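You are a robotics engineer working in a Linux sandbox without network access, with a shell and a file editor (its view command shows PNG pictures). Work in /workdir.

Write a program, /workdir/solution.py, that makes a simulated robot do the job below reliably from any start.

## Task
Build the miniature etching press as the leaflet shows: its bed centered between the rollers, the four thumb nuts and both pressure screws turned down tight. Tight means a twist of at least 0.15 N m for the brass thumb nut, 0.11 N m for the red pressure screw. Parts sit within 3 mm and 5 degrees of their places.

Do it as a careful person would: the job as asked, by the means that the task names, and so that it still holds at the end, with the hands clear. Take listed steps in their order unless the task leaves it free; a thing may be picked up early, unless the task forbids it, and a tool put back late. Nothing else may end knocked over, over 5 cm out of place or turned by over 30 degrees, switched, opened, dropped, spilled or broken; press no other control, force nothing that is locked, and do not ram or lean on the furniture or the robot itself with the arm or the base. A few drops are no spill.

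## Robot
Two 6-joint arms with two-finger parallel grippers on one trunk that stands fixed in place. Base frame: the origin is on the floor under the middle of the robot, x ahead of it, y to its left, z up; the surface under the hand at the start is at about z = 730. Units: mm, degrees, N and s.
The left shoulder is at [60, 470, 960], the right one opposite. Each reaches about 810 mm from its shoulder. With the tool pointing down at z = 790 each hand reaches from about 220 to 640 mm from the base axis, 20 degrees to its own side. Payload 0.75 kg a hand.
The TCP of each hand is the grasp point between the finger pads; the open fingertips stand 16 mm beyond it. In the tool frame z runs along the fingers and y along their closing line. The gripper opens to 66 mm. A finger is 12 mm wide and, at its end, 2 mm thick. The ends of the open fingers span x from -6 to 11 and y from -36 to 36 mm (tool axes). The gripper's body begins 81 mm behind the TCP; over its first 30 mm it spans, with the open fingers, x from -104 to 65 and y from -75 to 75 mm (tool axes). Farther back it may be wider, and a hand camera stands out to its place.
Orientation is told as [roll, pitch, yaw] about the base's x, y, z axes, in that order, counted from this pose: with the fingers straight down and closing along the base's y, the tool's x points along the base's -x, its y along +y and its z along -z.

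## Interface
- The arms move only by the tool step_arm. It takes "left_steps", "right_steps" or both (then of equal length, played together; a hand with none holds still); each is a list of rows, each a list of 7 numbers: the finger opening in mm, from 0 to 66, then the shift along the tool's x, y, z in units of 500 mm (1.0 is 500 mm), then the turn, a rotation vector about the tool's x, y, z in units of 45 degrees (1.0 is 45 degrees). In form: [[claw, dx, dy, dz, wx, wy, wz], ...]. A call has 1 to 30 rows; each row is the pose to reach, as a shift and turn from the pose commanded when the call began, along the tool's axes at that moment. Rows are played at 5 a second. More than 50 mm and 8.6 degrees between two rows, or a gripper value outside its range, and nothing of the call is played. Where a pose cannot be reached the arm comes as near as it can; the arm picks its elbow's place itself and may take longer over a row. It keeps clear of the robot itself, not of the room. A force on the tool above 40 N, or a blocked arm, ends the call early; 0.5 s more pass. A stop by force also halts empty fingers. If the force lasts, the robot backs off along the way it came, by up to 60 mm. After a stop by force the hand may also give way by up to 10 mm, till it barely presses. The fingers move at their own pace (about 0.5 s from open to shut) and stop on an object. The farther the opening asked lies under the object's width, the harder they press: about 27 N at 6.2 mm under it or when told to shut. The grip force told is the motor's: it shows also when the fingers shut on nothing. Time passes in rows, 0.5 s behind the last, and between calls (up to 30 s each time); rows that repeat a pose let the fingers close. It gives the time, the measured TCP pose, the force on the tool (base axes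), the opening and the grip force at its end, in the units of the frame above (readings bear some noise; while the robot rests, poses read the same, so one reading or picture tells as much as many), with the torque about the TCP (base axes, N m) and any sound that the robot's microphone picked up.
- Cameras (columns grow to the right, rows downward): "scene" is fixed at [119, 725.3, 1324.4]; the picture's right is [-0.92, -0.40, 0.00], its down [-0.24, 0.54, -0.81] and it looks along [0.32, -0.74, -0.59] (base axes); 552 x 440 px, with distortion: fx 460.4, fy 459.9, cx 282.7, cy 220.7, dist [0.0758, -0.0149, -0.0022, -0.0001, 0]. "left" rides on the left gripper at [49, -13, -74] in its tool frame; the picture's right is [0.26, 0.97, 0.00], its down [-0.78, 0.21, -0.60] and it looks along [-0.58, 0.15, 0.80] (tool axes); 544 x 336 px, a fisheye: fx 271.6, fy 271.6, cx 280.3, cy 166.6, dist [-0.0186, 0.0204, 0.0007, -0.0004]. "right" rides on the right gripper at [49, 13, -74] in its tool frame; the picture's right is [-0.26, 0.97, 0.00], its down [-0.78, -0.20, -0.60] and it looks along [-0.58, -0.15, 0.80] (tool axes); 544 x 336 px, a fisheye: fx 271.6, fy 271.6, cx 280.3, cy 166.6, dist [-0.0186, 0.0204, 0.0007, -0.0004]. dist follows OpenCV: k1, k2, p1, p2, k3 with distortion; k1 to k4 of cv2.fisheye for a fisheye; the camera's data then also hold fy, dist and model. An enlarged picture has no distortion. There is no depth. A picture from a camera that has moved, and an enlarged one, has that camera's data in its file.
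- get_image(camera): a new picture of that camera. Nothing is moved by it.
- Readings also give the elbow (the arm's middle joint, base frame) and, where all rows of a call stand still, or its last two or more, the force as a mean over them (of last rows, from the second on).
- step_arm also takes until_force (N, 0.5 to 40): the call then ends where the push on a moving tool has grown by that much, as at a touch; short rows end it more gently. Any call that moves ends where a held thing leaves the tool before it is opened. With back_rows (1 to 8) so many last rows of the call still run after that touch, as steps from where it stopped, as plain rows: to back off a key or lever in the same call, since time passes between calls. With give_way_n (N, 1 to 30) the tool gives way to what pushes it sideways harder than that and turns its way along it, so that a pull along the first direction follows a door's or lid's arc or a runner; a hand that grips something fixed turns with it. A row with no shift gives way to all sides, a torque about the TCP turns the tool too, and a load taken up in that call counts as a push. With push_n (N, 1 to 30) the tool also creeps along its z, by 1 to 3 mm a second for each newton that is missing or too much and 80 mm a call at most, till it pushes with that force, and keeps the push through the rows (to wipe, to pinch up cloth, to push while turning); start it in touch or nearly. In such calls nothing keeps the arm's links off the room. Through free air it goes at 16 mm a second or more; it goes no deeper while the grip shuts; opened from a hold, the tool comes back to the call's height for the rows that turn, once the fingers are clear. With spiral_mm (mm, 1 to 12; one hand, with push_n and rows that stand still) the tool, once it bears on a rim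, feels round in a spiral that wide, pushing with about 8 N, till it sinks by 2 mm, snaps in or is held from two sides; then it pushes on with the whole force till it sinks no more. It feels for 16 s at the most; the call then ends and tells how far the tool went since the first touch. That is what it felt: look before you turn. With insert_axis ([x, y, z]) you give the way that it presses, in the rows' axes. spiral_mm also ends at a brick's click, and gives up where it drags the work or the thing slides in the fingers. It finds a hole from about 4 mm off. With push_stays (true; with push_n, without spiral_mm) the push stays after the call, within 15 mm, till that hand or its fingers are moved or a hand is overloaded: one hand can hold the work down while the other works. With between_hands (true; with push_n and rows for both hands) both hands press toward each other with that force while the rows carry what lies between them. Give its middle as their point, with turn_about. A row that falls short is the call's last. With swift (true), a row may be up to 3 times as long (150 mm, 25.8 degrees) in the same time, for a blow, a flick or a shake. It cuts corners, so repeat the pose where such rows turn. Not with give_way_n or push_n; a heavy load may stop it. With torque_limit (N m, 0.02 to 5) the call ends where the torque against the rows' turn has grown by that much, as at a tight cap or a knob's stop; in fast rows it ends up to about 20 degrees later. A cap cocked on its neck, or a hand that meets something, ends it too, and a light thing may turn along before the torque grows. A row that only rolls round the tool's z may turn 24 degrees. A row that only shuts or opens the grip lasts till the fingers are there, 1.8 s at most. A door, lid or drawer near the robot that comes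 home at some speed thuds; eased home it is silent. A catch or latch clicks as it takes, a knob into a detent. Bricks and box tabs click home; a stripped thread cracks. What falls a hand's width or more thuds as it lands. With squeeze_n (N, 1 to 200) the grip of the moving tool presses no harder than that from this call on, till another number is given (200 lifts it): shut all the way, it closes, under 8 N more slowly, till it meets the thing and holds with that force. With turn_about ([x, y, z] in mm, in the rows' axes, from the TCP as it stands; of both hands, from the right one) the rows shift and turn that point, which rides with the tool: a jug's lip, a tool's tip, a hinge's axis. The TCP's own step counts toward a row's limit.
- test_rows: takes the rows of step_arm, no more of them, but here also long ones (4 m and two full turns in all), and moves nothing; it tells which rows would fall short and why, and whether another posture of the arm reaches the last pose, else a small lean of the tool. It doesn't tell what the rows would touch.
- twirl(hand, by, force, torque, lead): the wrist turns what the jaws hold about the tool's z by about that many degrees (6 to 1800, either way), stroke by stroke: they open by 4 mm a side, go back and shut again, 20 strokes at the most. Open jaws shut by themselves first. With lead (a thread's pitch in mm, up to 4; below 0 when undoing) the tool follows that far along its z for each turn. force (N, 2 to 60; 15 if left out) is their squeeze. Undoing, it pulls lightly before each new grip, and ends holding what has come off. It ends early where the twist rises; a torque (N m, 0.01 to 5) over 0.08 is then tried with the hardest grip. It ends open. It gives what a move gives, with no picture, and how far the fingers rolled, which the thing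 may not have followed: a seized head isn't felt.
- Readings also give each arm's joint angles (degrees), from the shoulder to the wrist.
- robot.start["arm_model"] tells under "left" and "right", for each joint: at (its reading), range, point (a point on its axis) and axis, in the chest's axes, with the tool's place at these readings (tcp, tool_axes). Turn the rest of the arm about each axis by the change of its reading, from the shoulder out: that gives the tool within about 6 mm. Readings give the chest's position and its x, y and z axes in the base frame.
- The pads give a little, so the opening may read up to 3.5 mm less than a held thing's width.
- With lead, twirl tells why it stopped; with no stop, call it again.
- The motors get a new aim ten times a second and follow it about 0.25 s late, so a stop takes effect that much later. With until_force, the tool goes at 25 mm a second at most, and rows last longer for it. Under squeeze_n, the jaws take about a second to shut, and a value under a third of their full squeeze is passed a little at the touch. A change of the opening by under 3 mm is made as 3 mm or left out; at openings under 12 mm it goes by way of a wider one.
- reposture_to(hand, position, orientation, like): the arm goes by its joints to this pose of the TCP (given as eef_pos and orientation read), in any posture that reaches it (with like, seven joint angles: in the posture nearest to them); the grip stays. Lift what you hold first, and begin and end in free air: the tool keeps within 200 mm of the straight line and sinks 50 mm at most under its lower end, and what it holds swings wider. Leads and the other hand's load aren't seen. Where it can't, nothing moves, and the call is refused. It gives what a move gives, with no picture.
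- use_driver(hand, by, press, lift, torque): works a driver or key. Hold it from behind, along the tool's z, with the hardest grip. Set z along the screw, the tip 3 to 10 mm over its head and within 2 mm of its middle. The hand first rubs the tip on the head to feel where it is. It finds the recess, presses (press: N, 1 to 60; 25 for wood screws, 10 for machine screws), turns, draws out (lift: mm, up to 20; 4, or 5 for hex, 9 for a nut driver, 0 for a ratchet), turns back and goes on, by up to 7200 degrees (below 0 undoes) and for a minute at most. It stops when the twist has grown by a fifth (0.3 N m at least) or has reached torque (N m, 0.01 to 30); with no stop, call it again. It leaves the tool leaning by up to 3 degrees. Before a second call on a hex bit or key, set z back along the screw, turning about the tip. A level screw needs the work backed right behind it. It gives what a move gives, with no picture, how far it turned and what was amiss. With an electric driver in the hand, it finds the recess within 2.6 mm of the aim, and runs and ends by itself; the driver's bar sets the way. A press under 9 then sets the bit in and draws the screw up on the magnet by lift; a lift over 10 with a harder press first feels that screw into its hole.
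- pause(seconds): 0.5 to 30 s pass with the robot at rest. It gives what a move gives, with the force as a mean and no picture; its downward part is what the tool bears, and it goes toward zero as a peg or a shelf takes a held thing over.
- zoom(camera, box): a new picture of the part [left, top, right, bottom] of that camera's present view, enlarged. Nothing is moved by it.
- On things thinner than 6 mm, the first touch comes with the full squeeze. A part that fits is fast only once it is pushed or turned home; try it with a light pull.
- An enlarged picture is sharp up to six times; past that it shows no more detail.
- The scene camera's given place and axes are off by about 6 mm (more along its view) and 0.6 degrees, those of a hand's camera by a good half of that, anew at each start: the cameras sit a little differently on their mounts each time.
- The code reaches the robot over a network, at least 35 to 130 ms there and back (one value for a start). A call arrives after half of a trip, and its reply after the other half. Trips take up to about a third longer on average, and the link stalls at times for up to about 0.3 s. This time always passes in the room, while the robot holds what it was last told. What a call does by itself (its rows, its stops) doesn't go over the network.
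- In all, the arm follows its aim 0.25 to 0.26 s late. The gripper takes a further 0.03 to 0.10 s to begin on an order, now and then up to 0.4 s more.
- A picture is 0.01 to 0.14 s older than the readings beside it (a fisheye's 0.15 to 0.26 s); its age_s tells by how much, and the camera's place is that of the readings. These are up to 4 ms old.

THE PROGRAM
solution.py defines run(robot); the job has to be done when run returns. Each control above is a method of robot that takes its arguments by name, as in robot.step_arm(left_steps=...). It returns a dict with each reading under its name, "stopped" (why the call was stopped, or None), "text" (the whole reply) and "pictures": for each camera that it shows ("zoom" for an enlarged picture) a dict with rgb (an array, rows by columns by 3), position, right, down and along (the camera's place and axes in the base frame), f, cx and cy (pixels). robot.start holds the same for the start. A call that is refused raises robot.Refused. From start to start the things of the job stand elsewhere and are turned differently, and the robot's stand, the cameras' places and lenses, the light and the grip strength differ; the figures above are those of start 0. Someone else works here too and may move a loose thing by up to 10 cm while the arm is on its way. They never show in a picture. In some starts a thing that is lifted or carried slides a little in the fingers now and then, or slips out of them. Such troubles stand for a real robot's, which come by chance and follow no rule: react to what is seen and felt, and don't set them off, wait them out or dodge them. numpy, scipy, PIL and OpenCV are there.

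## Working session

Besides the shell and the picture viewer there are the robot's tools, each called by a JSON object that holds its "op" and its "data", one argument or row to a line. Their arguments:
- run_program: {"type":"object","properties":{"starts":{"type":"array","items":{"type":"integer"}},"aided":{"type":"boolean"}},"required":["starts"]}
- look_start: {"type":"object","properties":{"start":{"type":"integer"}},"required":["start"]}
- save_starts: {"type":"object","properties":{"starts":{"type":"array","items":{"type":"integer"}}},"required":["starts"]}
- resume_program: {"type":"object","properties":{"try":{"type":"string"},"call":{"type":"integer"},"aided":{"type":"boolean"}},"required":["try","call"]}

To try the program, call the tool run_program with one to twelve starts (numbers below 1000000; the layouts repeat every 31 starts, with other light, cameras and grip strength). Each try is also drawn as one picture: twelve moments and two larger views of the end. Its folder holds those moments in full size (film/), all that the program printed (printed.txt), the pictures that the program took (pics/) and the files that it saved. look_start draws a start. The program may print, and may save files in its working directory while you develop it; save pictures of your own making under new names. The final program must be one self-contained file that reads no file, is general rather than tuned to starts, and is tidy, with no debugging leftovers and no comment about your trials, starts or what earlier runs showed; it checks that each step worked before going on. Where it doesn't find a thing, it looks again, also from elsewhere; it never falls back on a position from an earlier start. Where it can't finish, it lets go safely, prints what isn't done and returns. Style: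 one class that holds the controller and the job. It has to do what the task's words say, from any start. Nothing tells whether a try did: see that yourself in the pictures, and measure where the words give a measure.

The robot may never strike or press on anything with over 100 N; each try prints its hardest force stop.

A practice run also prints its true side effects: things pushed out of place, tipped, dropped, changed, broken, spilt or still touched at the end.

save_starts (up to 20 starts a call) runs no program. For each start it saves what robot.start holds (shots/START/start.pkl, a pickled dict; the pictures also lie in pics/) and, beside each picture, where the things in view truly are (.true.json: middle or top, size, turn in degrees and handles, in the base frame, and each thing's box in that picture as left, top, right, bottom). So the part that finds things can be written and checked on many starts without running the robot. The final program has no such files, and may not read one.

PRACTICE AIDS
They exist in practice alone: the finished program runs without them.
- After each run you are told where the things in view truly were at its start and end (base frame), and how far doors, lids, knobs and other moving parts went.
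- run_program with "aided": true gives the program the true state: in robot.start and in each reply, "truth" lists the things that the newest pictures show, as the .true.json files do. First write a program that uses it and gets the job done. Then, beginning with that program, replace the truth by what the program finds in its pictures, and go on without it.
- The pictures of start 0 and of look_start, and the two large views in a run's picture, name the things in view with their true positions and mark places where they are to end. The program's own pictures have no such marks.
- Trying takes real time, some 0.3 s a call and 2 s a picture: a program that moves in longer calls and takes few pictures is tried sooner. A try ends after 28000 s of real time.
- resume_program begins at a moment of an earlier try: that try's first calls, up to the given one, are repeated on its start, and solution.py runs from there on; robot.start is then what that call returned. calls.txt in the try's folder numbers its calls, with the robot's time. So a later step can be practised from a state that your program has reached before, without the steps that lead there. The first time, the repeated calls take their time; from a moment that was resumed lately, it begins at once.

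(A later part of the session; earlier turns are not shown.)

```bash
cd /workdir; cat src/f_plan.py
```

```text
    # ------------------------------------------------------------ choosing grasps

    def strain(self, arm, tool):
        """How awkward a tool pose is for the arm; infinite where it is out of reach."""
        if tool[2, 2] > -.6 or not self.reaches(arm, tool):
            return np.inf
        joints = inverse(arm.side, tool)
        return ((angle(-tool[:3, 2], UP) / 22) ** 2 + max(0., norm(wrist(arm.side, tool)) - 560) / 25
                + (joints[3] / 70) ** 2 + (joints[5] / 160) ** 4)

    def is_free(self, arm, tool, opening, thing, margin=2.5):
        """Whether the hand can come straight down to this pose without touching anything but the thing."""
        hand = hand_shape(round(opening))
        if apply(tool, hand.corners)[:, 2].min() < TABLE + min(margin - 2, .5) or gap(hand, self.aim(arm, tool), PLATFORM, np.eye(4), 7) < 6:
            return False
        return all(gap(hand, shift(z=up) @ tool, other.kind.shape, other.pose, margin + 1) > margin
                   for other in self.things if other is not thing and (thing is None or other.host is not thing)
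                   and norm(other.pose[:2, 3] - tool[:2, 3]) < 250
                   for up in (0, 20, 45))

    def easiest(self, arm, tools, opening, thing, margin=2.5, bound=np.inf):
        """The least awkward of the tool poses that is free, with its cost."""
        for cost, tool in sorted(((self.strain(arm, tool), tool) for tool in tools), key=lambda option: option[0])[:30]:
            if cost < bound and self.is_free(arm, tool, opening, thing, margin):
                return cost, tool
        return np.inf, None

    def easiest_goal(self, arm, thing, grip, width, goals, bound=np.inf):
        """Of the goals, each a cost and a pose, the one that a thing held like this is best brought to."""
        best = None
        for extra, goal in goals:
            if extra < bound:
                tools = [goal @ turn @ inv(grip) for turn in thing.kind.alike]
                cost, tool = self.easiest(arm, tools, width + 5, thing, .5, bound - extra)
                if tool is not None:
                    bound, best = extra + cost, tool @ grip
        return (np.inf if best is None else bound), best

    def plan(self, thing, choices, goals):
        """The best way to take a thing so that it can be brought to one of the goals."""
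        options, best = [], Record(cost=np.inf)
        for arm, grasp in product(self.arms, choices):
            tools = [thing.pose @ turn @ grasp.tool for turn in thing.kind.alike]
            options.append((grasp.cost + min(self.strain(arm, tool) for tool in tools), arm, grasp, tools))
        for least, arm, grasp, tools in sorted(options, key=lambda option: option[0]):
            if least >= best.cost:
                break
            cost, tool = self.easiest(arm, tools, min(grasp.width + 14, 66), thing)
            if tool is not None:
                cost += grasp.cost
                cost += self.easiest_goal(arm, thing, grasp.grip, grasp.width, goals, best.cost - cost)[0]
                if cost < best.cost:
                    best = Record(cost=cost, arm=arm, thing=thing, width=grasp.width, tool=inv(thing.pose) @ tool, grip=grasp.grip)
        return best

    def room_for(self, thing):
        """For each cell of the table: how far it is from other things, from unseen ground and from the frame's ways."""
        free = cv2.morphologyEx(self.bare.astype(np.uint8), cv2.MORPH_CLOSE, np.ones((3, 3), np.uint8))
        for other in sorted(self.things, key=lambda other: other is not thing):
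            outline = cv2.convexHull(cells_of(apply(other.pose, other.kind.shape.corners))[:, ::-1].astype(np.int32))
            cv2.fillConvexPoly(free, outline, int(other is thing))
        x, y = self.frame.pose[:2, 3]
        (_, low), (far, high) = cells_of(np.array([[0, min(y, -25) - 95], [x + 105, max(y, 0) + 85]]))
        free[:far, low:high] = 0
        return cv2.distanceTransform(free, cv2.DIST_L2, 5) * CELL

    def resting_places(self, thing):
        """Free poses to put a thing aside in, each with a cost: upright, or else so that it can be stood up next.

        Where the hand can't turn it that far, it is leant over till it topples.
        """
        kind, goals, room, outline = thing.kind, [], self.room_for(thing), self.table_outline()
        if kind is SCREW:
            goals = [(0., holder.pose @ hole.pose) for holder in self.loose(BLOCK) for hole in self.free_holes(holder, thing)]
        spots = np.array(list(product(range(260, 620, 20), range(-480, 481, 20), [TABLE])))
        away = np.min([np.linalg.norm((spots - shoulder(side))[:, :2], axis=1) for side in (-1, home_side(kind))], axis=0)
        brink = np.array([cv2.pointPolygonTest(outline, spot[:2].tolist(), True) for spot in spots])
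        remote = np.maximum(np.abs(away - 400) - 65, 0) / 25 + np.maximum(120 - brink, 0) / 50
        cramped = np.maximum(440 - away, 0) / 20 + 3 * (spots[:, 0] < 380) + 5 * (np.linalg.norm(spots - thing.pose[:3, 3], axis=1) < 60)
        for rest in kind.rests[kind is SCREW:] + TOPPLING.get(kind.name, []):
            tilt = angle(rest[:3, 2], UP)
            for turn in range(0, 360, 360 if kind.alike is SPINS and abs(rest[2, 2]) > .99 else 30):
                pose = rot('z', turn) @ rest
                cells = cells_of(spots[:, None] + apply(pose, edges(kind.shape, 16.)[0]))
                free = room[cells[..., 0], cells[..., 1]].min(1)
                costs = remote + (tilt > 10) * cramped + np.maximum(45 - free, 0) / 10 + 1e3 * (free < 16)
                for side in 1, -1:
                    for k in np.argsort(costs + 1e3 * (spots[:, 1] * side < 0))[:3]:
                        if costs[k] < 1e3 and spots[k, 1] * side > 0:
                            awry = abs(wrap(heading(pose[:2, 2]) - heading(shoulder(side) - spots[k])))
                            goals.append((costs[k] + (tilt > 10) * (tilt / 2 + awry / 15), shift(*spots[k]) @ pose))
        return sorted(goals, key=lambda goal: goal[0])

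    def free_holes(self, holder, screw):
        return [hole for hole in HOLES if all(other is screw or norm((holder.pose @ hole.pose - other.pose)[:3, 3]) > 15
                                              for other in self.loose(SCREW))]

    # ------------------------------------------------------------ taking and letting go

    def hover(self, arm, tool, thing):
        """Brings the hand near a grasp, with the thing in view."""
        for back in 70, 55, 40, 25:
            pose = self.drawn_in(arm, shift(z=70 - back) @ tool @ shift(z=-back))
            if self.is_free(arm, pose, arm.opening, thing):
                break
        self.travel(arm, pose)

    def close_in(self, plan):
        """Brings the open fingers round a thing as planned, by sight."""
        self.empty_hands()
        arm, thing, before = plan.arm, plan.thing, plan.thing.pose
        arm.opening = min(plan.width + 14, 66)
        self.hover(arm, before @ plan.tool, thing)
        for attempt in range(6):
            if not self.see(arm, thing, 3 if attempt else 18):
                if thing.host is not self.frame or not any(self.sightings(arm, thing)):
                    self.forget(thing)
                raise RuntimeError('the %s is not where it was' % thing.kind.name)
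            if not attempt:
                self.scan(arm)
            tool = nearest_alike(thing.kind, thing.pose, before) @ plan.tool
            if not self.is_free(arm, tool, arm.opening, thing, 1.):
                self.see_neighbours(arm, thing)
            if not self.is_free(arm, tool, arm.opening, thing, 1.):
                raise RuntimeError('there is no room for the fingers')
            if attempt and norm((tool - self.tool(arm))[:2, 3]) < .9 + .2 * attempt:
                break
            top = apply(thing.pose, thing.kind.shape.corners * [1, thing.kind is not WHEEL, 1])[:, 2].max()
            clear = min(top + 4 - apply(tool, [0, 0, 16])[2], 22)
            self.hop(arm, shift(z=clear) @ tool, share=.6 if attempt else 1.)
        if self.sink(arm, (self.tool(arm) - tool)[2, 3]) > 2.5:
            raise RuntimeError('the fingers met something')

    def grip(self, plan):
        """Shuts the fingers on a thing as planned."""
        arm, thing = plan.arm, plan.thing
        self.close_in(plan)
        self.set_opening(arm, 0)
        if abs(self.width(arm) - plan.width + 1) > 3:
            if thing.host is not self.frame:
                self.forget(thing)
            raise RuntimeError('the grasp missed')
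        arm.held, arm.span = thing, self.width(arm)
        arm.grip = aligned(nearest_alike(thing.kind, inv(self.tool(arm)) @ thing.pose, plan.grip), plan.grip[1, :3], [0, 1, 0])
        arm.grip[1, 3] = plan.grip[1, 3]

    def take(self, plan):
        """Grips a thing, lifts it and measures how it sits in the fingers."""
        arm = plan.arm
        self.grip(plan)
        arm.held.host = None
        self.doubt[arm.slots, arm.slots] += np.eye(6) * .15
        self.rise(arm, 40)
        self.check_hold(arm)

    def holds(self, arm):
        return arm.held is not None and abs(self.width(arm) - arm.span) < 4

    def check_hold(self, arm, by_sight=True):
        """Makes sure that the part is still between the fingers, and finds anew how it sits there."""
        if not (self.holds(arm) and (self.see_held(arm) or self.see_held(arm, 12) or not by_sight)):
            raise RuntimeError('the part has slipped')

    def let_go(self, arm):
        """Opens the fingers, at first so little that a roller can't get away, and draws them up along their faces."""
        self.relax(arm)
        thing, arm.held = arm.held, None
        thing.pose = self.tool(arm) @ arm.grip
        for more in 3.5, 9:
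            self.set_opening(arm, min(arm.span + more, 66))
        closing = self.tool(arm)[:3, 1]
        self.rise(arm, 40, unit(UP - closing * closing[2]) if abs(closing[2]) > .4 else UP)

    def place_aside(self, arm):
        """Where to set the held thing down: as it rests best, or else just as it hangs in the fingers."""
        places = self.resting_places(arm.held)
        _, goal = self.easiest_goal(arm, arm.held, arm.grip, arm.span, places)
        if goal is not None:
            return goal
        tools = [placed(turn @ DOWN, pose[:3, 3]) for _, pose in places for turn in SPINS[::4]]
        _, tool = self.easiest(arm, [shift(z=TABLE + 1 - self.lowest(arm, tool)) @ tool for tool in tools], arm.span + 5, arm.held, 12)
        if tool is None:
            raise RuntimeError('there is no place to put the %s' % arm.held.kind.name)
        return tool @ arm.grip

    def put_aside(self, arm):
        """Sets the held thing down on a free spot, a screw in its block if it can."""
        thing, arm.goal = arm.held, self.place_aside(arm)
        if thing.kind is SCREW and arm.goal[2, 3] > TABLE + 26:
            holder = self.loose(BLOCK)[0]
            self.insert(arm, holder, min(HOLES, key=lambda hole: norm((holder.pose @ hole.pose - arm.goal)[:3, 3])))
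        else:
            self.travel(arm, shift(z=60) @ arm.goal @ inv(arm.grip))
            self.check_hold(arm, by_sight=False)
            self.hop(arm, shift(z=8) @ arm.goal @ inv(arm.grip))
            self.sink(arm, (self.tool(arm) @ arm.grip - arm.goal)[2, 3] + 2, 3)
        self.let_go(arm)
        thing.pose = placed(arm.goal, [*thing.pose[:2, 3], arm.goal[2, 3]])
        steady = any(angle(thing.pose[2, :3], (rest @ turn)[2, :3]) < 1 for rest, turn in product(thing.kind.rests, thing.kind.alike))
        if not (steady and self.see(arm, thing, 8)):
            self.forget(thing)

    def empty_hands(self):
        for arm in self.arms:
            if arm.held:
                self.put_aside(arm)

    def plan_relay(self, thing):
        cradled = thing.host and thing.kind in (WHEEL, ROLLER)
        return self.plan(thing, thing.kind.grasps if cradled else thing.kind.handles, self.resting_places(thing))

    def inspect(self, thing):
        """Takes a close look at a thing and its neighbours."""
        arm = self.left if thing.pose[1, 3] > 0 else self.right
        self.travel(arm, self.vantage(arm, thing.pose[:3, 3], 250, -30 * arm.side, -15))
        if self.see(arm, thing, 18):
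            self.see_neighbours(arm, thing)
        elif thing.host is not self.frame:
            self.forget(thing)

    def relay(self, things):
        """Moves whichever of the things is easiest to a better place."""
        plan = min((self.plan_relay(thing) for thing in things), key=lambda plan: plan.cost)
        if plan.cost == np.inf:
            for thing in things:
                self.inspect(thing)
            raise RuntimeError('the %s is out of reach' % things[0].kind.name)
        self.take(plan)
        self.put_aside(plan.arm)

    # ------------------------------------------------------------ bringing the frame into reach

    def stretch(self, frame):
        """How far a wrist must be from its shoulder to work at all seats; a hand may lean a little unless it has to screw."""
        return max(norm(apply(frame @ seat.pose, [0, 0, seat.entry + HAND + 15]) - shoulder(home_side(seat.kind))) - lean
                   for seats, lean in ((LAID, 12), (SCREWED, 0)) for seat in seats)

    def in_the_way(self, start, way, margin):
        """The things that the frame would come near on a straight way."""
        poses = [shift(*np.multiply(way, share)) @ start for share in np.linspace(0, 1, int(norm(way) / 40) + 2)]
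        return [thing for thing in self.things if thing is not self.frame and thing.host is not self.frame and any(
            gap(FRAME.shape, pose, thing.kind.shape, thing.pose, margin + 1) < margin for pose in poses
            if norm((pose - thing.pose)[:2, 3]) < 130 + thing.kind.shape.radius)]

    def hemmed_in(self, way):
        """The things that would be much harder to take once the frame has gone that way and the press is built."""
        near = [thing for thing in self.things if is_movable(thing)
                and norm((thing.pose - self.frame.pose)[:2, 3] - way) < 170 + thing.kind.shape.radius]
        now, things = [self.plan_relay(thing).cost for thing in near], self.things
        self.things = things + [a_thing(seat.kind, seat.pose, self.frame) for seat in LAID + SCREWED if seat.kind is not LOWER]
        self.belief[12:14] += way
        self.settle()
        then = [self.plan_relay(thing).cost for thing in near]
        self.things = things
        self.belief[12:14] -= way
        self.settle()
        return [thing for thing, before, after in zip(near, now, then) if after > before + 3]

    def station(self, start):
        """How good the best place to work is that the frame can be shoved to sideways, and its y."""
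        options = [(max(self.stretch(shift(y=way) @ start), EASY) + abs(way) / 20 + 6 * (way != 0), way)
                   for way in [0, *range(-240, -7, 4), *range(8, 241, 4)]]
        for cost, way in sorted(options):
            first = np.sign(way) * 8
            if way == 0 or all(is_movable(thing) for thing in self.in_the_way(shift(y=first) @ start, (0, way - first), 12)):
                return cost, start[1, 3] + way

    def nearest_x(self):
        """How near the robot the frame is best brought, without leaving the table."""
        edge = MAP_CORNER[0] + CELL * np.argmax(self.bare.sum(1) > self.bare.sum(1).max() / 3)
        options = [(self.station(placed(self.frame.pose, [x, self.frame.pose[1, 3], TABLE]))[0] - x / 4, x)
                   for x in {max(x, edge + 50) for x in (TOW_END, 298, 284, 270)}]
        return min(min(options)[1], self.frame.pose[0, 3])

    def handle_for(self, way):
        """The arm, its opening and the tool's pose in the frame's axes with which to move the frame along x or y, and how far.

        The frame is towed by its near wall as far as the robot's own stand allows, and by its far wall from there on.
        """
        start, side = self.frame.pose, -np.sign(way[1])
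        if way[0]:
            moves = [(grasp, way) for grasp in grasps((68.1, 0, 32), 26, 90, (0, -10, 10), 50)]
            moves += [(grasp, np.maximum(way, [TOW_END + short - start[0, 3], 0])) for short in (0, 18, 36)
                      for grasp in grasps((-68.1, 0, 32), 26, 90, (0, -10, 10), short) if TOW_END + short < start[0, 3] - 20]
        else:
            moves = [(grasp, way) for x, z in ((0, 21), (5, 33), (8, 45))
                     for grasp in grasps((x, side * 59, z), 66, 90, (side * 23, side * 30, side * 40), x)]
        options = [(grasp.cost + sum(self.strain(arm, end @ grasp.tool) for end in (start, shift(*part) @ start)), arm, grasp, part)
                   for arm, (grasp, part) in product(self.arms, moves)]
        for cost, arm, grasp, part in sorted(options, key=lambda option: option[0]):
            if (cost < np.inf and self.is_free(arm, start @ grasp.tool, grasp.width, None)
                    and self.is_free(arm, shift(*part) @ start @ grasp.tool, grasp.width, self.frame)):
                return arm, grasp.width, grasp.tool, part
        raise RuntimeError('the frame is out of reach')

    def drive(self, arm, way, lift):
        """Forces the tool along a level line in short steps, steering the soft arm by where it has got to."""
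        start, ahead, command = self.tool(arm)[:3, 3], unit([*way, 0]), shift(z=lift) @ arm.command
        for _ in range(int(norm(way) / 10) + 8):
            off = self.tool(arm)[:3, 3] - start
            left = norm(way) - off @ ahead
            if left < 2:
                break
            off -= ahead * (off @ ahead)
            ease = 0 if lift else np.clip(.5 * (self.reading[arm.name + '_ft_force'][2] + 1) - .4 * off[2], -5, 7)
            command = shift(*(ahead * min(max(left, 5), 11) - off * [.6, .6, 0] + ease * UP)) @ command
            self.play(arm, [blend(arm.command, command, .5), command])

    def move_frame(self, way):
        """Tows the frame by a wall, easing its weight, or shoves it sideways with both fingertips."""
        arm, arm.opening, handle, way = self.handle_for(way)
        towing = way[0] != 0
        self.travel(arm, self.drawn_in(arm, shift(z=110) @ self.frame.pose @ handle))
        self.scan(arm)
        if not self.see(arm, self.frame, 15) or self.in_the_way(self.frame.pose, way, 9):
            raise RuntimeError("the frame's way isn't clear")
        tool = self.frame.pose @ handle
        self.hop(arm, self.drawn_in(arm, shift(z=80) @ tool), 20)
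        for _ in range(2):
            self.hop(arm, shift(z=25) @ tool, 70, .6)
        if self.sink(arm, (self.tool(arm) - tool)[2, 3]) > 4:
            raise RuntimeError('the fingers met the frame')
        try:
            if towing:
                self.set_opening(arm, 0)
            self.drive(arm, way + unit(way) * (0 if towing else 6), 17 if towing else 0)
        finally:
            moved, arm.droop = (self.tool(arm) - tool)[:2, 3], DROOP
            self.glide(arm, [shift(*-unit(way) * (0 if towing else 6)) @ self.tool(arm)], 15)
            if towing:
                self.set_opening(arm, 26)
            self.rise(arm, 100)
            self.belief[12:14] += moved
            self.settle()
            self.loosen_frame(20, 15)
            self.see_frame(arm, 20, range(-24, 25, 6))

    def bring_frame(self, axis, goal):
        """Clears the frame's way and moves it to that x or y."""
        self.empty_hands()
        for _ in range(16):
            for kind in self.missing():
                self.look_for(kind)
            way = np.eye(2)[axis] * (goal - self.frame.pose[axis, 3])
            if norm(way) < 6 or axis == 0 and way[0] > 0:
                way = np.zeros(2)
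            blockers = [thing for thing in self.in_the_way(self.frame.pose, way, 14) if is_movable(thing)] or self.hemmed_in(way)
            if blockers:
                self.relay(blockers)
            elif way.any():
                self.move_frame(way)
            else:
                return
        raise RuntimeError("the frame didn't come")

    # ------------------------------------------------------------ putting parts in place

    def miss(self, arm, host, seat):
        """How far the held part is shifted and turned from its place, in the base's axes."""
        place, pose = self.place_for(arm, host, seat), self.tool(arm) @ arm.grip
        return np.r_[(pose - place)[:3, 3], untwist(nearest_alike(seat.kind, pose, place) @ inv(place))[3:]]

    def place_for(self, arm, host, seat):
        return nearest_alike(seat.kind, host.pose @ seat.pose, arm.goal)

    def over(self, arm, host, seat, height):
        """The tool's pose with the held part so high over its place."""
        return shift(z=height) @ self.place_for(arm, host, seat) @ inv(arm.grip)

    def lower_in(self, arm, host, seat):
        """Lowers the held part lightly. An upper bearing is edged past the plain roller's end, and the fingers stay above that."""
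        drop = seat.drop
        if seat.kind is UPPER:
            drop = ROLLER_TOP + 2.5 - apply(self.over(arm, host, seat, 0), finger_shape(19).corners)[:, 2].min()
        for height in sorted({max(seat.entry - 4, drop), drop}, reverse=True):
            if seat.kind is UPPER and height == drop:
                self.play(arm, [shift(y=2.5 * np.sign(seat.pose[1, 3])) @ arm.command])
            if self.sink(arm, self.miss(arm, host, seat)[2] - height, 3) > (4.5 if seat.kind is SCREW and height == drop else 1.8):
                return False
        return seat.kind is not ROLLER or abs(self.miss(arm, host, seat)[1]) < .8

    def insert(self, arm, host, seat):
        """Lines the held part up by sight and lowers it lightly, anew each time it lands on an edge."""
        low = (host.pose @ seat.pose)[2, 3] + seat.entry + seat.kind.shape.corners[:, 2].min()
        rise, high = max(30., apply(host.pose, host.kind.shape.corners)[:, 2].max() + 3 - low), False
        self.travel(arm, self.drawn_in(arm, self.over(arm, host, seat, seat.entry + rise + 10)))
        for attempt in range(20):
            if attempt < 2 or attempt % 3 == 0:
                self.check_hold(arm)
                if not self.see(arm, host, 2 if attempt else 12) and not attempt:
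                    raise RuntimeError("the %s can't be seen" % host.kind.name)
            miss = self.miss(arm, host, seat)
            was_high, high = high, attempt > 0 and miss[2] > seat.entry + 7
            if was_high and high:
                raise RuntimeError("something lies in the %s's place" % seat.kind.name)
            if attempt and not high and norm(miss[:2]) < 1.1 and norm(miss[3:]) < 2:
                if self.lower_in(arm, host, seat):
                    return
                self.rise(arm, max(seat.entry + 6 - self.miss(arm, host, seat)[2], 0))
            if not attempt and rise > 30:
                self.hop(arm, self.drawn_in(arm, self.over(arm, host, seat, seat.entry + rise - 15)), 20)
            self.hop(arm, self.over(arm, host, seat, seat.entry + 3), rise, .5 if attempt else 1.)
        raise RuntimeError("the %s doesn't go in" % seat.kind.name)

    def fetch(self, seat):
        """Takes a part for the seat in hand, after moving it to a handier place if need be."""
        goals = [(0., shift(z=seat.drop) @ self.frame.pose @ seat.pose)]
        for _ in range(6):
            things = [thing for thing in self.things if thing.kind is seat.kind and not thing.done]
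            things = [thing for thing in things if thing.host is self.frame] or things
            if not things:
                raise RuntimeError("no %s can be found" % seat.kind.name)
            least = min(grasp.cost + self.easiest_goal(arm, things[0], grasp.grip, grasp.width, goals)[0]
                        for arm, grasp in product(self.arms, seat.kind.grasps))
            if least == np.inf:
                raise RuntimeError("the %s's place isn't free" % seat.kind.name)
            arm = next((arm for arm in self.arms if arm.held), None)
            if arm:
                _, arm.goal = self.easiest_goal(arm, arm.held, arm.grip, arm.span, goals, least + 7)
                if arm.held.kind is seat.kind and arm.goal is not None:
                    return arm
                self.put_aside(arm)
                continue
            plans = [plan for plan in (self.plan(thing, seat.kind.grasps, goals) for thing in things) if plan.cost < least + 5]
            if plans:
                self.take(min(plans, key=lambda plan: plan.cost - plan.thing.pose[1, 3] * seat.pose[1, 3] / 2000))
            else:
                self.relay(things)
        raise RuntimeError("no %s can be taken" % seat.kind.name)

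    def sitter(self, seat):
        """The part that stands about in this place, if any."""
        return next((thing for thing in self.things if thing.kind is seat.kind and thing.host is self.frame
                     and norm((thing.seat - seat.pose)[:2, 3]) < 3 + seat.kind.shape.radius / 10
                     and difference(seat.kind, thing.seat, seat.pose)[1] < 8), None)

    def seek(self, seat):
        """Looks for a lost part of the seat's kind, on the table and then in the seat, and gives what stands there."""
        if seat.kind in self.missing() and not any(arm.held for arm in self.arms):
            self.look_for(seat.kind)
            if seat.kind in self.missing() and not self.sitter(seat):
                thing, raised = a_thing(seat.kind, seat.pose, self.frame), [shift(z=z) @ seat.pose for z in range(0, 13, 3)]
                if all(self.sightings(self.right, thing, others=raised)):
                    self.things.append(thing)
        return self.sitter(seat)

    def sightings(self, arm, thing, turns=(-60, 30, -20), others=()):
        """Looks at a part in the frame from one side after another (None: from here), and tells each time whether it showed."""
        for turn in turns:
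            if turn is not None:
                self.travel(arm, self.vantage(arm, thing.pose[:3, 3], 230, turn * arm.side))
            yield self.see(arm, self.frame, 3 if turn is None else 10) and self.see_seated(arm, thing, 4., others)

    def verdict(self, arm, thing, seat, turns):
        """Above zero if most views show the part in its place, below zero if most show it off."""
        votes, place = 0, nearest_alike(seat.kind, seat.pose, thing.seat)
        for seen in self.sightings(arm, thing, turns, [shift(z=height) @ place for height in (0, 3, 6)]):
            if seen:
                votes += 1 if is_home(thing.seat, seat) else -1
            if not -2 < votes < 1:
                break
        return votes

    def confirm(self, arm, thing, seat):
        """Checks that a part that has just been let go is in its place."""
        votes = self.verdict(arm, thing, seat, (None, -60, 30, -20, 60))
        thing.done = votes > 0
        if votes == 0 and not self.see_seated(arm, thing, 15):
            self.forget(thing)
        if not thing.done:
            raise RuntimeError("the %s isn't down in its place" % seat.kind.name)

    def plan_in_place(self, thing, choices):
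        plan = self.plan(thing, choices, [(0., thing.pose)])
        if plan.cost == np.inf:
            raise RuntimeError('the %s is out of reach' % thing.kind.name)
        return plan

    def slide(self, thing, seat):
        """Grips the bed or the plain roller where it lies, square to the frame, and slides it to its place."""
        plan = self.plan_in_place(thing, thing.kind.grasps)
        plan.tool = rot('z', untwist(inv(thing.seat) @ nearest_alike(seat.kind, seat.pose, thing.seat))[5]) @ plan.tool
        self.grip(plan)
        arm, arm.goal = plan.arm, thing.pose
        try:
            self.see_held(arm)
            for _ in range(12):
                miss = self.miss(arm, self.frame, seat)[:2]
                if norm(miss / seat.slack[:2]) < .4:
                    break
                self.play(arm, [shift(*-unit(miss) * np.clip(norm(miss), 1, 2)) @ arm.command])
        finally:
            self.let_go(arm)
        return arm

    def press_home(self, thing):
        """Presses a bearing down with the shut fingertips."""
        options = [(*self.easiest(arm, [thing.pose @ grasp.tool for grasp in PRESSES], 0, thing), arm) for arm in self.arms]
        _, tool, arm = min(options, key=lambda option: option[0])
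        if tool is None:
            raise RuntimeError('the %s is out of reach' % thing.kind.name)
        tool, arm.opening = inv(self.frame.pose) @ tool, 0
        self.travel(arm, self.drawn_in(arm, shift(z=60) @ self.frame.pose @ tool))
        self.see(arm, self.frame, 12)
        for share in 1, .6:
            self.hop(arm, shift(z=6) @ self.frame.pose @ tool, share=share)
        self.sink(arm, 18)
        self.rise(arm, 40)
        self.set_opening(arm, 40)
        return arm

    def lay(self, seat):
        """Puts a part in its place, or rights one that has come to lie nearly so, and checks it."""
        thing = self.seek(seat)
        height = (thing.seat - seat.pose)[2, 3] if thing else np.inf
        if (seat is BED_SEAT or seat is ROLLER_SEAT and self.sitter(FIRST_UPPER)) and height < seat.slack[2]:
            arm = self.slide(thing, seat)
        elif seat.kind is UPPER and height < 12:
            arm = self.press_home(thing)
        else:
            arm = self.fetch(seat)
            thing = arm.held
            self.insert(arm, self.frame, seat)
            self.let_go(arm)
        thing.host, thing.seat = self.frame, nearest_alike(seat.kind, seat.pose, inv(self.frame.pose) @ thing.pose)
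        self.confirm(arm, thing, seat)

    def recheck(self, seat):
        """Rights the bed or the plain roller if a later step has shifted it."""
        thing = self.sitter(seat)
        if not thing or self.verdict(self.right, thing, seat, (-60, 30, -20)) < 0:
            self.lay(seat)
```

```bash
cd /workdir; cat src/g_job.py
```

```text
    # ------------------------------------------------------------ turning nuts and screws down

    def roll(self, arm, degrees, pace=23., sinking=0., **options):
        """Sets the opening, then rolls the tool about its own axis; tells whether a rising twist ended that."""
        turns = np.linspace(0, degrees, int(abs(degrees) / pace) + 2)
        rows = [[float(arm.opening), 0, 0, sinking / 500, 0, 0, turn / 45] for turn in turns]
        reply = self.call('step_arm', **{arm.name + '_steps': rows}, **options)
        try:
            self.follow(arm, arm.command @ shift(z=sinking) @ rot('z', degrees), reply)
        except RuntimeError:
            if not re.search('torque grew|left the tool', reply['stopped'] or ''):
                raise
        return 'torque grew' in (reply['stopped'] or '')

    def roll_left(self, arm):
        """How far the wrist can still turn a thread down."""
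        return STROKE / 2 + arm.side * self.read_joints(arm)[5]

    def reach_head(self, thing):
        plan = self.plan_in_place(thing, thing.kind.grasps[:1])
        self.close_in(plan)
        return plan.arm

    def tip_offset(self, arm, thing):
        """How far the fingertips are from where they should grip a head."""
        return apply(inv(thing.pose) @ self.tool(arm), [0, 0, 16]) - apply(thing.kind.grasps[0].tool, [0, 0, 16])

    def wind_back(self, arm, thing, seat, lift=0.):
        """Opens the fingers, rolls back for the next stroke and sees that they still stand round the head."""
        arm.opening = thing.kind.grasps[0].width + 13
        if norm(self.tip_offset(arm, thing)[:2]) < 7 and angle(-self.tool(arm)[:3, 2], UP) < 7:
            self.roll(arm, self.roll_left(arm) - STROKE, sinking=-lift)
            if self.see_seated(arm, thing, 3.):
                off = self.tip_offset(arm, thing)
                if norm(off[:2]) < 4 and (seat.pose - thing.seat)[2, 3] - 4 < off[2] < 4 and angle(-self.tool(arm)[:3, 2], UP) < 4:
                    if off[2] > 1:
                        self.sink(arm, off[2], 0)
                    return arm
        self.set_opening(arm, arm.opening)
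        self.rise(arm, 40)
        return self.reach_head(thing)

    def twist_by(self, arm, degrees):
        """Rolls on a little and gives the torque against that, the wrist's own friction included."""
        self.roll(arm, degrees, 4)
        return self.reading[arm.name + '_moment'][2]

    def tighten(self, arm, kind, opening):
        """Turns a head on till the fingers slip on it, and tells whether that twist was enough.

        No torque stop is used here, since the hand swings back after one and would loosen the thread.
        """
        idle, twists = np.mean([self.twist_by(arm, 6) for _ in range(3)]), []
        arm.opening = opening
        for _ in range(18):
            against = self.twist_by(arm, 6) - idle
            if twists or against > .08:
                twists.append(against)
            reached = sorted(twists)[-2] / kind.tight if len(twists) > 2 else 0
            if reached > 1.5 or len(twists) == 8:
                break
        self.set_opening(arm, kind.grasps[0].width + 13)
        return reached > 1.2

    def turn_down(self, arm, thing, seat):
        """Turns a nut or screw down with a light grip till it bears, then tightens it."""
        light, bears = thing.kind.grasps[0].width - thing.kind.pinch, False
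        openings = iter([light - .2] * 2 * (thing.kind is SCREW))
        for _ in range(20):
            height, push = (thing.seat - seat.pose)[2, 3], 0.
            if bears and height < seat.slack[2]:
                if self.tighten(arm, thing.kind, next(openings, 0)):
                    return arm
                bears = False
            elif self.roll_left(arm) > 40:
                arm.opening, push = light, 1.2 * (height > 5)
                bears = self.roll(arm, self.roll_left(arm), sinking=push, torque_limit=.08)
            arm = self.wind_back(arm, thing, seat, 0 if bears else push)
        raise RuntimeError("the %s doesn't come tight" % thing.kind.name)

    def screw_on(self, seat):
        """Sets a nut or screw on its thread, with the camera facing the frame, and turns it down tight with an upright hand."""
        thing = self.seek(seat)
        if thing:
            arm = self.reach_head(thing)
        else:
            arm, place = self.fetch(seat), shift(z=seat.drop) @ self.frame.pose @ seat.pose
            outward = (place - self.frame.pose)[:3, 3] * [1, 1, 0]
            tool = min((place @ turn @ inv(arm.grip) for turn in SPINS),
                       key=lambda tool: self.easiest(arm, [tool], arm.span + 5, arm.held, .5)[0] + angle(tool[:3, 0], outward) / 45)
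            arm.goal = tool @ arm.grip
            self.insert(arm, self.frame, seat)
            thing, arm.held = arm.held, None
            thing.host, thing.seat = self.frame, shift(z=seat.drop) @ seat.pose
            self.settle()
            if norm((self.tool(arm) - thing.pose)[:2, 3]) > 3 or angle(-self.tool(arm)[:3, 2], UP) > 3:
                arm = self.wind_back(arm, thing, seat)
        arm = self.turn_down(arm, thing, seat)
        self.rise(arm, 40)
        self.confirm(arm, thing, seat)

    # ------------------------------------------------------------ the job

    def recover(self, arm):
        """Gets a hand up and clear after something went wrong; it keeps only a part that it still holds."""
        if arm.held and not self.holds(arm):
            arm.held.pose = self.tool(arm) @ arm.grip
            self.forget(arm.held)
            arm.held = None
        if not arm.held and arm.opening < self.width(arm) + 3:
            self.set_opening(arm, min(self.width(arm) + 8, 66))
        if self.lowest(arm, self.tool(arm)) < CLEAR:
            self.rise(arm, CLEAR - self.lowest(arm, self.tool(arm)))

    def persist(self, step, *arguments, tries=12):
        """Does a step, anew from a safe state whenever it goes wrong, and now and then with a fresh look at the table."""
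        for attempt in range(tries):
            try:
                for arm in self.arms if attempt else ():
                    self.recover(arm)
                if attempt % 3 == 2 and self.things:
                    self.view_frame(self.right if self.left.held else self.left)
                if attempt % 3 == 0 and attempt:
                    self.empty_hands()
                if attempt in (4, 7, 10) and self.things and not any(arm.held for arm in self.arms):
                    self.things = [thing for thing in self.things if thing is self.frame or thing.host is self.frame]
                    self.survey()
                return step(*arguments)
            except (RuntimeError, ValueError, self.robot.Refused) as error:
                trouble = error
        raise RuntimeError(trouble)

    def place_frame(self):
        """Brings the frame to where both hands reach it with the fingers straight down."""
        self.bring_frame(0, self.nearest_x())
        self.bring_frame(1, self.station(self.frame.pose)[1])

    def withdraw(self, arm):
        """Sets down what a hand still holds and takes it well away."""
        if arm.held:
            self.put_aside(arm)
        self.park(arm)

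    def build(self):
        """Does the steps in the leaflet's order, and tells what is left undone."""
        steps = [('find the frame', self.calibrate), ('find the parts', self.survey), ('bring the frame into reach', self.place_frame)]
        for seat in LAID:
            steps.append(('put in the ' + seat.kind.name, self.lay, seat))
            if seat is FIRST_UPPER:
                steps.append(('check the plain roller', self.recheck, ROLLER_SEAT))
        steps.append(('check the bed', self.recheck, BED_SEAT))
        steps += [('turn down a ' + seat.kind.name, self.screw_on, seat) for seat in SCREWED]
        try:
            while steps:
                self.persist(*steps[0][1:])
                steps.pop(0)
        except RuntimeError as error:
            print('Stopped: %s. Not done: %s.' % (error, '; '.join(step[0] for step in steps)))
        for arm in self.arms:
            try:
                self.recover(arm)
                self.persist(self.withdraw, arm, tries=3)
            except RuntimeError as error:
                print('The %s hand is not clear: %s.' % (arm.name, error))


def run(robot):
    PressBuilder(robot).build()
```

```bash
cd /workdir; cat src/a_geo.py src/d_core.py
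```

```text
"""Builds the miniature etching press with two soft arms, guided by the hand cameras.

Poses are 4x4 matrices in mm; angles are in degrees.
"""
import re
from functools import lru_cache
from itertools import combinations, product
from types import SimpleNamespace as Record

import cv2
import numpy as np
from scipy.optimize import least_squares
from scipy.spatial import ConvexHull
from scipy.spatial.transform import Rotation

TABLE = 730.


# ---------------------------------------------------------------- poses

def rot(axis, degrees):
    c, s = np.cos(np.radians(degrees)), np.sin(np.radians(degrees))
    i, j = {'x': (1, 2), 'y': (2, 0), 'z': (0, 1)}[axis]
    pose = np.eye(4)
    pose[i, i], pose[i, j], pose[j, i], pose[j, j] = c, -s, s, c
    return pose


def shift(x=0., y=0., z=0.):
    pose = np.eye(4)
    pose[:3, 3] = x, y, z
    return pose


def twist(v):
    """The pose for a shift and a rotation vector."""
    pose = shift(*v[:3])
    pose[:3, :3] = Rotation.from_rotvec(np.array(v[3:], float), degrees=True).as_matrix()
    return pose


def untwist(pose):
    return np.r_[pose[:3, 3], Rotation.from_matrix(pose[:3, :3]).as_rotvec(degrees=True)]


def inv(pose):
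    back = np.eye(4)
    back[:3, :3] = pose[:3, :3].T
    back[:3, 3] = -pose[:3, :3].T @ pose[:3, 3]
    return back


def apply(pose, points):
    return np.asarray(points, float) @ pose[:3, :3].T + pose[:3, 3]


def unit(v):
    v = np.asarray(v, float)
    return v / (np.linalg.norm(v, axis=-1, keepdims=True) + 1e-12)


def norm(v):
    return float(np.linalg.norm(v))


def wrap(angle, period=360.):
    return (angle + period / 2) % period - period / 2


def angle(a, b):
    return float(np.degrees(np.arccos(np.clip(unit(a) @ unit(b), -1, 1))))


def heading(v):
    return float(np.degrees(np.arctan2(v[1], v[0])))


def placed(pose, position):
    """The same orientation at another position."""
    return shift(*(np.asarray(position, float) - pose[:3, 3])) @ pose


def aligned(pose, own, way):
    """The pose, turned about its origin as little as it takes to point its vector `own` along `way`."""
    now = pose[:3, :3] @ own + 1e-8
    return placed(twist([0, 0, 0, *unit(np.cross(now, way)) * angle(now, way)]) @ pose, pose[:3, 3])


def blend(a, b, share):
    return a @ twist(untwist(inv(a) @ b) * share)


UP = np.array([0., 0., 1.])
DOWN = rot('y', 180)
NUDGES = [twist(.01 * row) for row in np.eye(6)]


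# ---------------------------------------------------------------- the arms' links

UPPER_ARM, FOREARM, HAND = np.array([60., 0., 300.]), 300., 199.8
JOINT_LOW, JOINT_HIGH = np.array([-170, -95, 24, -165, 14, -168.]), np.array([170, 66, 170, 165, 120, 168.])


def shoulder(side):
    return np.array([60., 470. * side, 960.])


def forward(side, q):
    return (shift(*shoulder(side)) @ rot('z', -side * q[0]) @ rot('y', q[1]) @ shift(*UPPER_ARM) @ rot('y', q[2])
            @ shift(z=FOREARM) @ rot('z', -side * q[3]) @ rot('y', q[4]) @ rot('z', -side * q[5]) @ shift(z=HAND))


def wrist(side, pose):
    """The wrist as seen from the shoulder."""
    return pose[:3, 3] - HAND * pose[:3, 2] - shoulder(side)


def inverse(side, pose):
    w, upper = wrist(side, pose), norm(UPPER_ARM)
    crook = np.arctan2(UPPER_ARM[0], UPPER_ARM[2])
    bend = np.arccos(np.clip((w @ w - upper ** 2 - FOREARM ** 2) / (2 * upper * FOREARM), -1, 1))
    lean = np.arctan2(np.hypot(w[0], w[1]), w[2]) - np.arctan2(FOREARM * np.sin(bend), upper + FOREARM * np.cos(bend))
    rest = (rot('z', heading(w)) @ rot('y', np.degrees(lean + bend))).T @ pose
    return np.array([-side * heading(w), np.degrees(lean - crook), np.degrees(bend + crook), -side * heading(rest[:2, 2]),
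                     angle(rest[:3, 2], UP), -side * heading([-rest[2, 0], rest[2, 1]])])


def joint_way(side, start, goal):
    return [forward(side, q) for q in np.linspace(inverse(side, start), inverse(side, goal), 13)]


# ---------------------------------------------------------------- the robot and the job

EYES = {'left': twist([48.8, -13.3, -73.8, -31.1, -24., 72.45]), 'right': twist([48.5, 11.7, -74.4, -25.6, -33.4, 100.8])}
DROOP = np.array([0, .5, .3, 0, .6, 0])
DROOP_LIMITS = (-1, -.3, -1, -2, -1.2, -2), (1, 1.6, 2, 2, 1.6, 2)
REACH, EASY = 594., 574.
CLEAR = TABLE + 150.
TOW_END = 312.
STROKE = 300.
CELL, MAP_CORNER, MAP_SIZE = 4., np.array([120., -600.]), (180, 300)


def cells_of(points):
    return ((points[..., :2] - MAP_CORNER) / CELL).astype(int)


class PressBuilder:
    """The controller for both arms, and the job."""

    def __init__(self, robot):
        self.robot, self.reading = robot, robot.start
        self.left, self.right = self.arms = [
            Record(name=name, side=side, slots=slots, eye=EYES[name], opening=66., held=None, grip=None,
                   span=0., goal=None, droop=DROOP, command=None, lens=make_view(robot.start['pictures'][name]), table=None)
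            for name, side, slots in (('left', 1, slice(0, 6)), ('right', -1, slice(6, 12)))]
        # What the joints' readings are off by, for both arms, then the frame's x, y and turn.
        self.belief = np.zeros(15)
        self.doubt = np.diag(np.r_[[2, 2, 2, 3.5, 3.5, 3.5] * 2, 50, 50, 20] ** 2)
        self.things, self.frame, self.middle, self.last_places = [], a_thing(FRAME, shift(z=TABLE)), None, {}
        self.bare = np.zeros(MAP_SIZE, bool)
        for arm in self.arms:
            arm.command = forward(arm.side, self.read_joints(arm) - DROOP)

    # ------------------------------------------------------------ readings and motion

    def call(self, control, **arguments):
        reply = getattr(self.robot, control)(**arguments)
        if 'left_eef_pos' in reply:
            for arm in self.arms:
                key = arm.name + '_joint angles'
                moved = np.abs(np.subtract(reply[key], self.reading[key])).max()
                self.doubt[arm.slots, arm.slots] += np.eye(6) * min(.002 * moved, .1)
            self.reading = reply
        return reply

    def read_joints(self, arm):
        pose = shift(*self.reading[arm.name + '_eef_pos'])
        pose[:3, :3] = Rotation.from_euler('xyz', self.reading[arm.name + '_orientation'], degrees=True).as_matrix()
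        return inverse(arm.side, pose @ DOWN)

    def tool(self, arm):
        """Where the tool truly is."""
        return forward(arm.side, self.read_joints(arm) + self.belief[arm.slots])

    def camera(self, arm):
        return self.tool(arm) @ arm.eye

    def width(self, arm):
        return self.reading[arm.name + '_gripper_width']

    def reaches(self, arm, pose, limit=REACH):
        joints = inverse(arm.side, pose) - self.belief[arm.slots]
        return norm(wrist(arm.side, pose)) < limit and (joints > JOINT_LOW).all() and (joints < JOINT_HIGH).all()

    def drawn_in(self, arm, pose):
        """The pose, righted and moved level toward the shoulder as far as it takes to be in reach."""
        for _ in range(4):
            joints = inverse(arm.side, pose)
            bent = joints[4] - self.belief[arm.slots][4] - JOINT_HIGH[4] - 1
            if bent > 0:
                pose = placed(forward(arm.side, joints - bent * np.eye(6)[4]), pose[:3, 3])
            x, y, z = wrist(arm.side, pose)
            over = np.hypot(x, y) - np.sqrt((REACH + 2) ** 2 - z * z)
            pose = shift(*unit([-x, -y]) * max(over, 0)) @ pose
        return pose

    def aim(self, arm, pose, droop=None):
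        """The command that brings the tool to this true pose."""
        return forward(arm.side, inverse(arm.side, pose) - self.belief[arm.slots] - (arm.droop if droop is None else droop))

    def learn_droop(self, arm, share=1.):
        """Learns how the joints lag behind their command; more than the limits would come from a touch."""
        lag = self.read_joints(arm) - inverse(arm.side, arm.command)
        arm.droop = np.clip(arm.droop + share * (lag - arm.droop), *DROOP_LIMITS)

    def follow(self, arm, command, reply):
        """Keeps track of the command; after a move that ended early the robot holds the pose that it has reached."""
        arm.command, shortfalls = command, re.findall(r'short by ([\d.]+) mm', reply['text'])
        if reply['stopped'] or shortfalls and float(shortfalls[-1]) > 8:
            arm.command, arm.droop = forward(arm.side, self.read_joints(arm) - DROOP), DROOP
        if reply['stopped'] or shortfalls:
            raise RuntimeError(reply['stopped'] or 'a pose was out of reach')

    def play(self, arm, commands, **options):
        """Sends one row for each command."""
        for first in range(0, len(commands), 20):
            chunk = commands[first:first + 20]
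            rows = [[float(arm.opening), *(untwist(inv(arm.command) @ c) / [500, 500, 500, 45, 45, 45]).tolist()] for c in chunk]
            self.follow(arm, chunk[-1], self.call('step_arm', **{arm.name + '_steps': rows}, **options))

    def glide(self, arm, poses, pace=12., rest=1, **options):
        """Moves along straight lines through true poses, by `pace` mm a row."""
        commands = [arm.command]
        for goal in (self.aim(arm, pose) for pose in poses):
            start = commands[-1]
            way = untwist(inv(start) @ goal)
            count = int(max(norm(way[:3]) / pace, norm(way[3:]) / 6)) + 1
            commands += [blend(start, goal, (k + 1) / count) for k in range(count)]
        self.play(arm, commands[1:] + commands[-1:] * rest, **options)

    def reposture(self, arm, pose):
        """Goes to a true pose by the joints; this also makes the commanded pose known again."""
        command = self.aim(arm, pose)
        try:
            reply = self.call('reposture_to', hand=arm.name, position=command[:3, 3].tolist(),
                              orientation=Rotation.from_matrix((command @ DOWN)[:3, :3]).as_euler('xyz', degrees=True).tolist(),
                              like=np.insert(inverse(arm.side, command), 2, 0).tolist())
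        except self.robot.Refused:
            self.glide(arm, joint_way(arm.side, self.tool(arm), pose)[1:], 30)
        else:
            self.follow(arm, command, reply)

    def lowest(self, arm, pose):
        points = np.r_[hand_shape(66).corners, apply(arm.grip, arm.held.kind.shape.corners) if arm.held else np.zeros((0, 3))]
        return apply(pose, points)[:, 2].min()

    def travel(self, arm, pose):
        other = self.right if arm is self.left else self.left
        if self.tool(other)[1, 3] * other.side < 380:
            self.park(other)
        self.swing(arm, pose)

    def swing(self, arm, pose, level=CLEAR):
        """Goes up, across and down to a pose."""
        arm.droop = DROOP
        ends = [self.tool(arm), pose]
        for extra in range(0, 100, 10):
            start, goal = (self.drawn_in(arm, shift(z=max(0, level + extra - self.lowest(arm, p))) @ p) for p in ends)
            if min(self.lowest(arm, p) for p in joint_way(arm.side, start, goal)) > level - 8:
                break
        if start[2, 3] > ends[0][2, 3] + 8:
            self.glide(arm, [self.drawn_in(arm, placed(ends[0], [*ends[0][:2, 3], start[2, 3]]))], 30, 0)
        self.reposture(arm, goal)
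        self.glide(arm, [pose], 25)

    def park(self, arm):
        self.swing(arm, shift(330, 450 * arm.side, TABLE + 230) @ DOWN)

    def set_opening(self, arm, opening, **options):
        arm.opening = opening
        self.play(arm, [arm.command], **options)

    def hop(self, arm, pose, rise=30., share=1.):
        """Comes down on a pose from above, always the same way, so that the joints' friction repeats and can be learnt."""
        out = unit([*wrist(arm.side, pose)[:2], 0])
        above = self.drawn_in(arm, shift(z=rise) @ pose)
        aside = shift(*(15 * UP + 8 * np.cross(UP, out) - 12 * out)) @ above
        if not self.is_free(arm, aside, self.width(arm), arm.held):
            aside = shift(z=15) @ above
        self.glide(arm, [above, self.drawn_in(arm, aside), above, pose], 8)
        self.learn_droop(arm, share)

    def sink(self, arm, depth, press=5.):
        """Goes straight down by depth, asking for at most `press` mm more; returns how far short it stays."""
        level, asked, short = self.tool(arm)[2, 3] - depth, 0., depth
        while short > .6 and asked < depth + press - .5 and asked - (depth - short) < press + 2:
            step = min(max(short, 1.5), depth + press - asked, 15)
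            count = int(step / 3) + 1
            self.play(arm, [shift(z=-step * (k + 1) / count) @ arm.command for k in range(count)])
            asked, short = asked + step, self.tool(arm)[2, 3] - level
        return short

    def rising_droop(self, arm):
        """By how much the joints lag behind their command while the hand goes up."""
        return np.array([0, norm(wrist(arm.side, self.tool(arm))) / 235, .95, 0, -.1, 0])

    def relax(self, arm):
        """Commands the pose that the hand has, so that it no longer strains against what it touches."""
        self.play(arm, [self.aim(arm, self.tool(arm), (DROOP + self.rising_droop(arm)) / 2)])

    def rise(self, arm, height, way=UP):
        """Goes straight up; the first row takes up the joints' friction, which would else swing the fingers inward."""
        here, droop = self.tool(arm), self.rising_droop(arm)
        commands = [self.aim(arm, self.drawn_in(arm, shift(*z * way) @ here), droop)
                    for z in np.r_[0, 3, 7, np.arange(12, height, 10), height] if z <= height]
        self.play(arm, [blend(arm.command, commands[0], .5), *commands])
```

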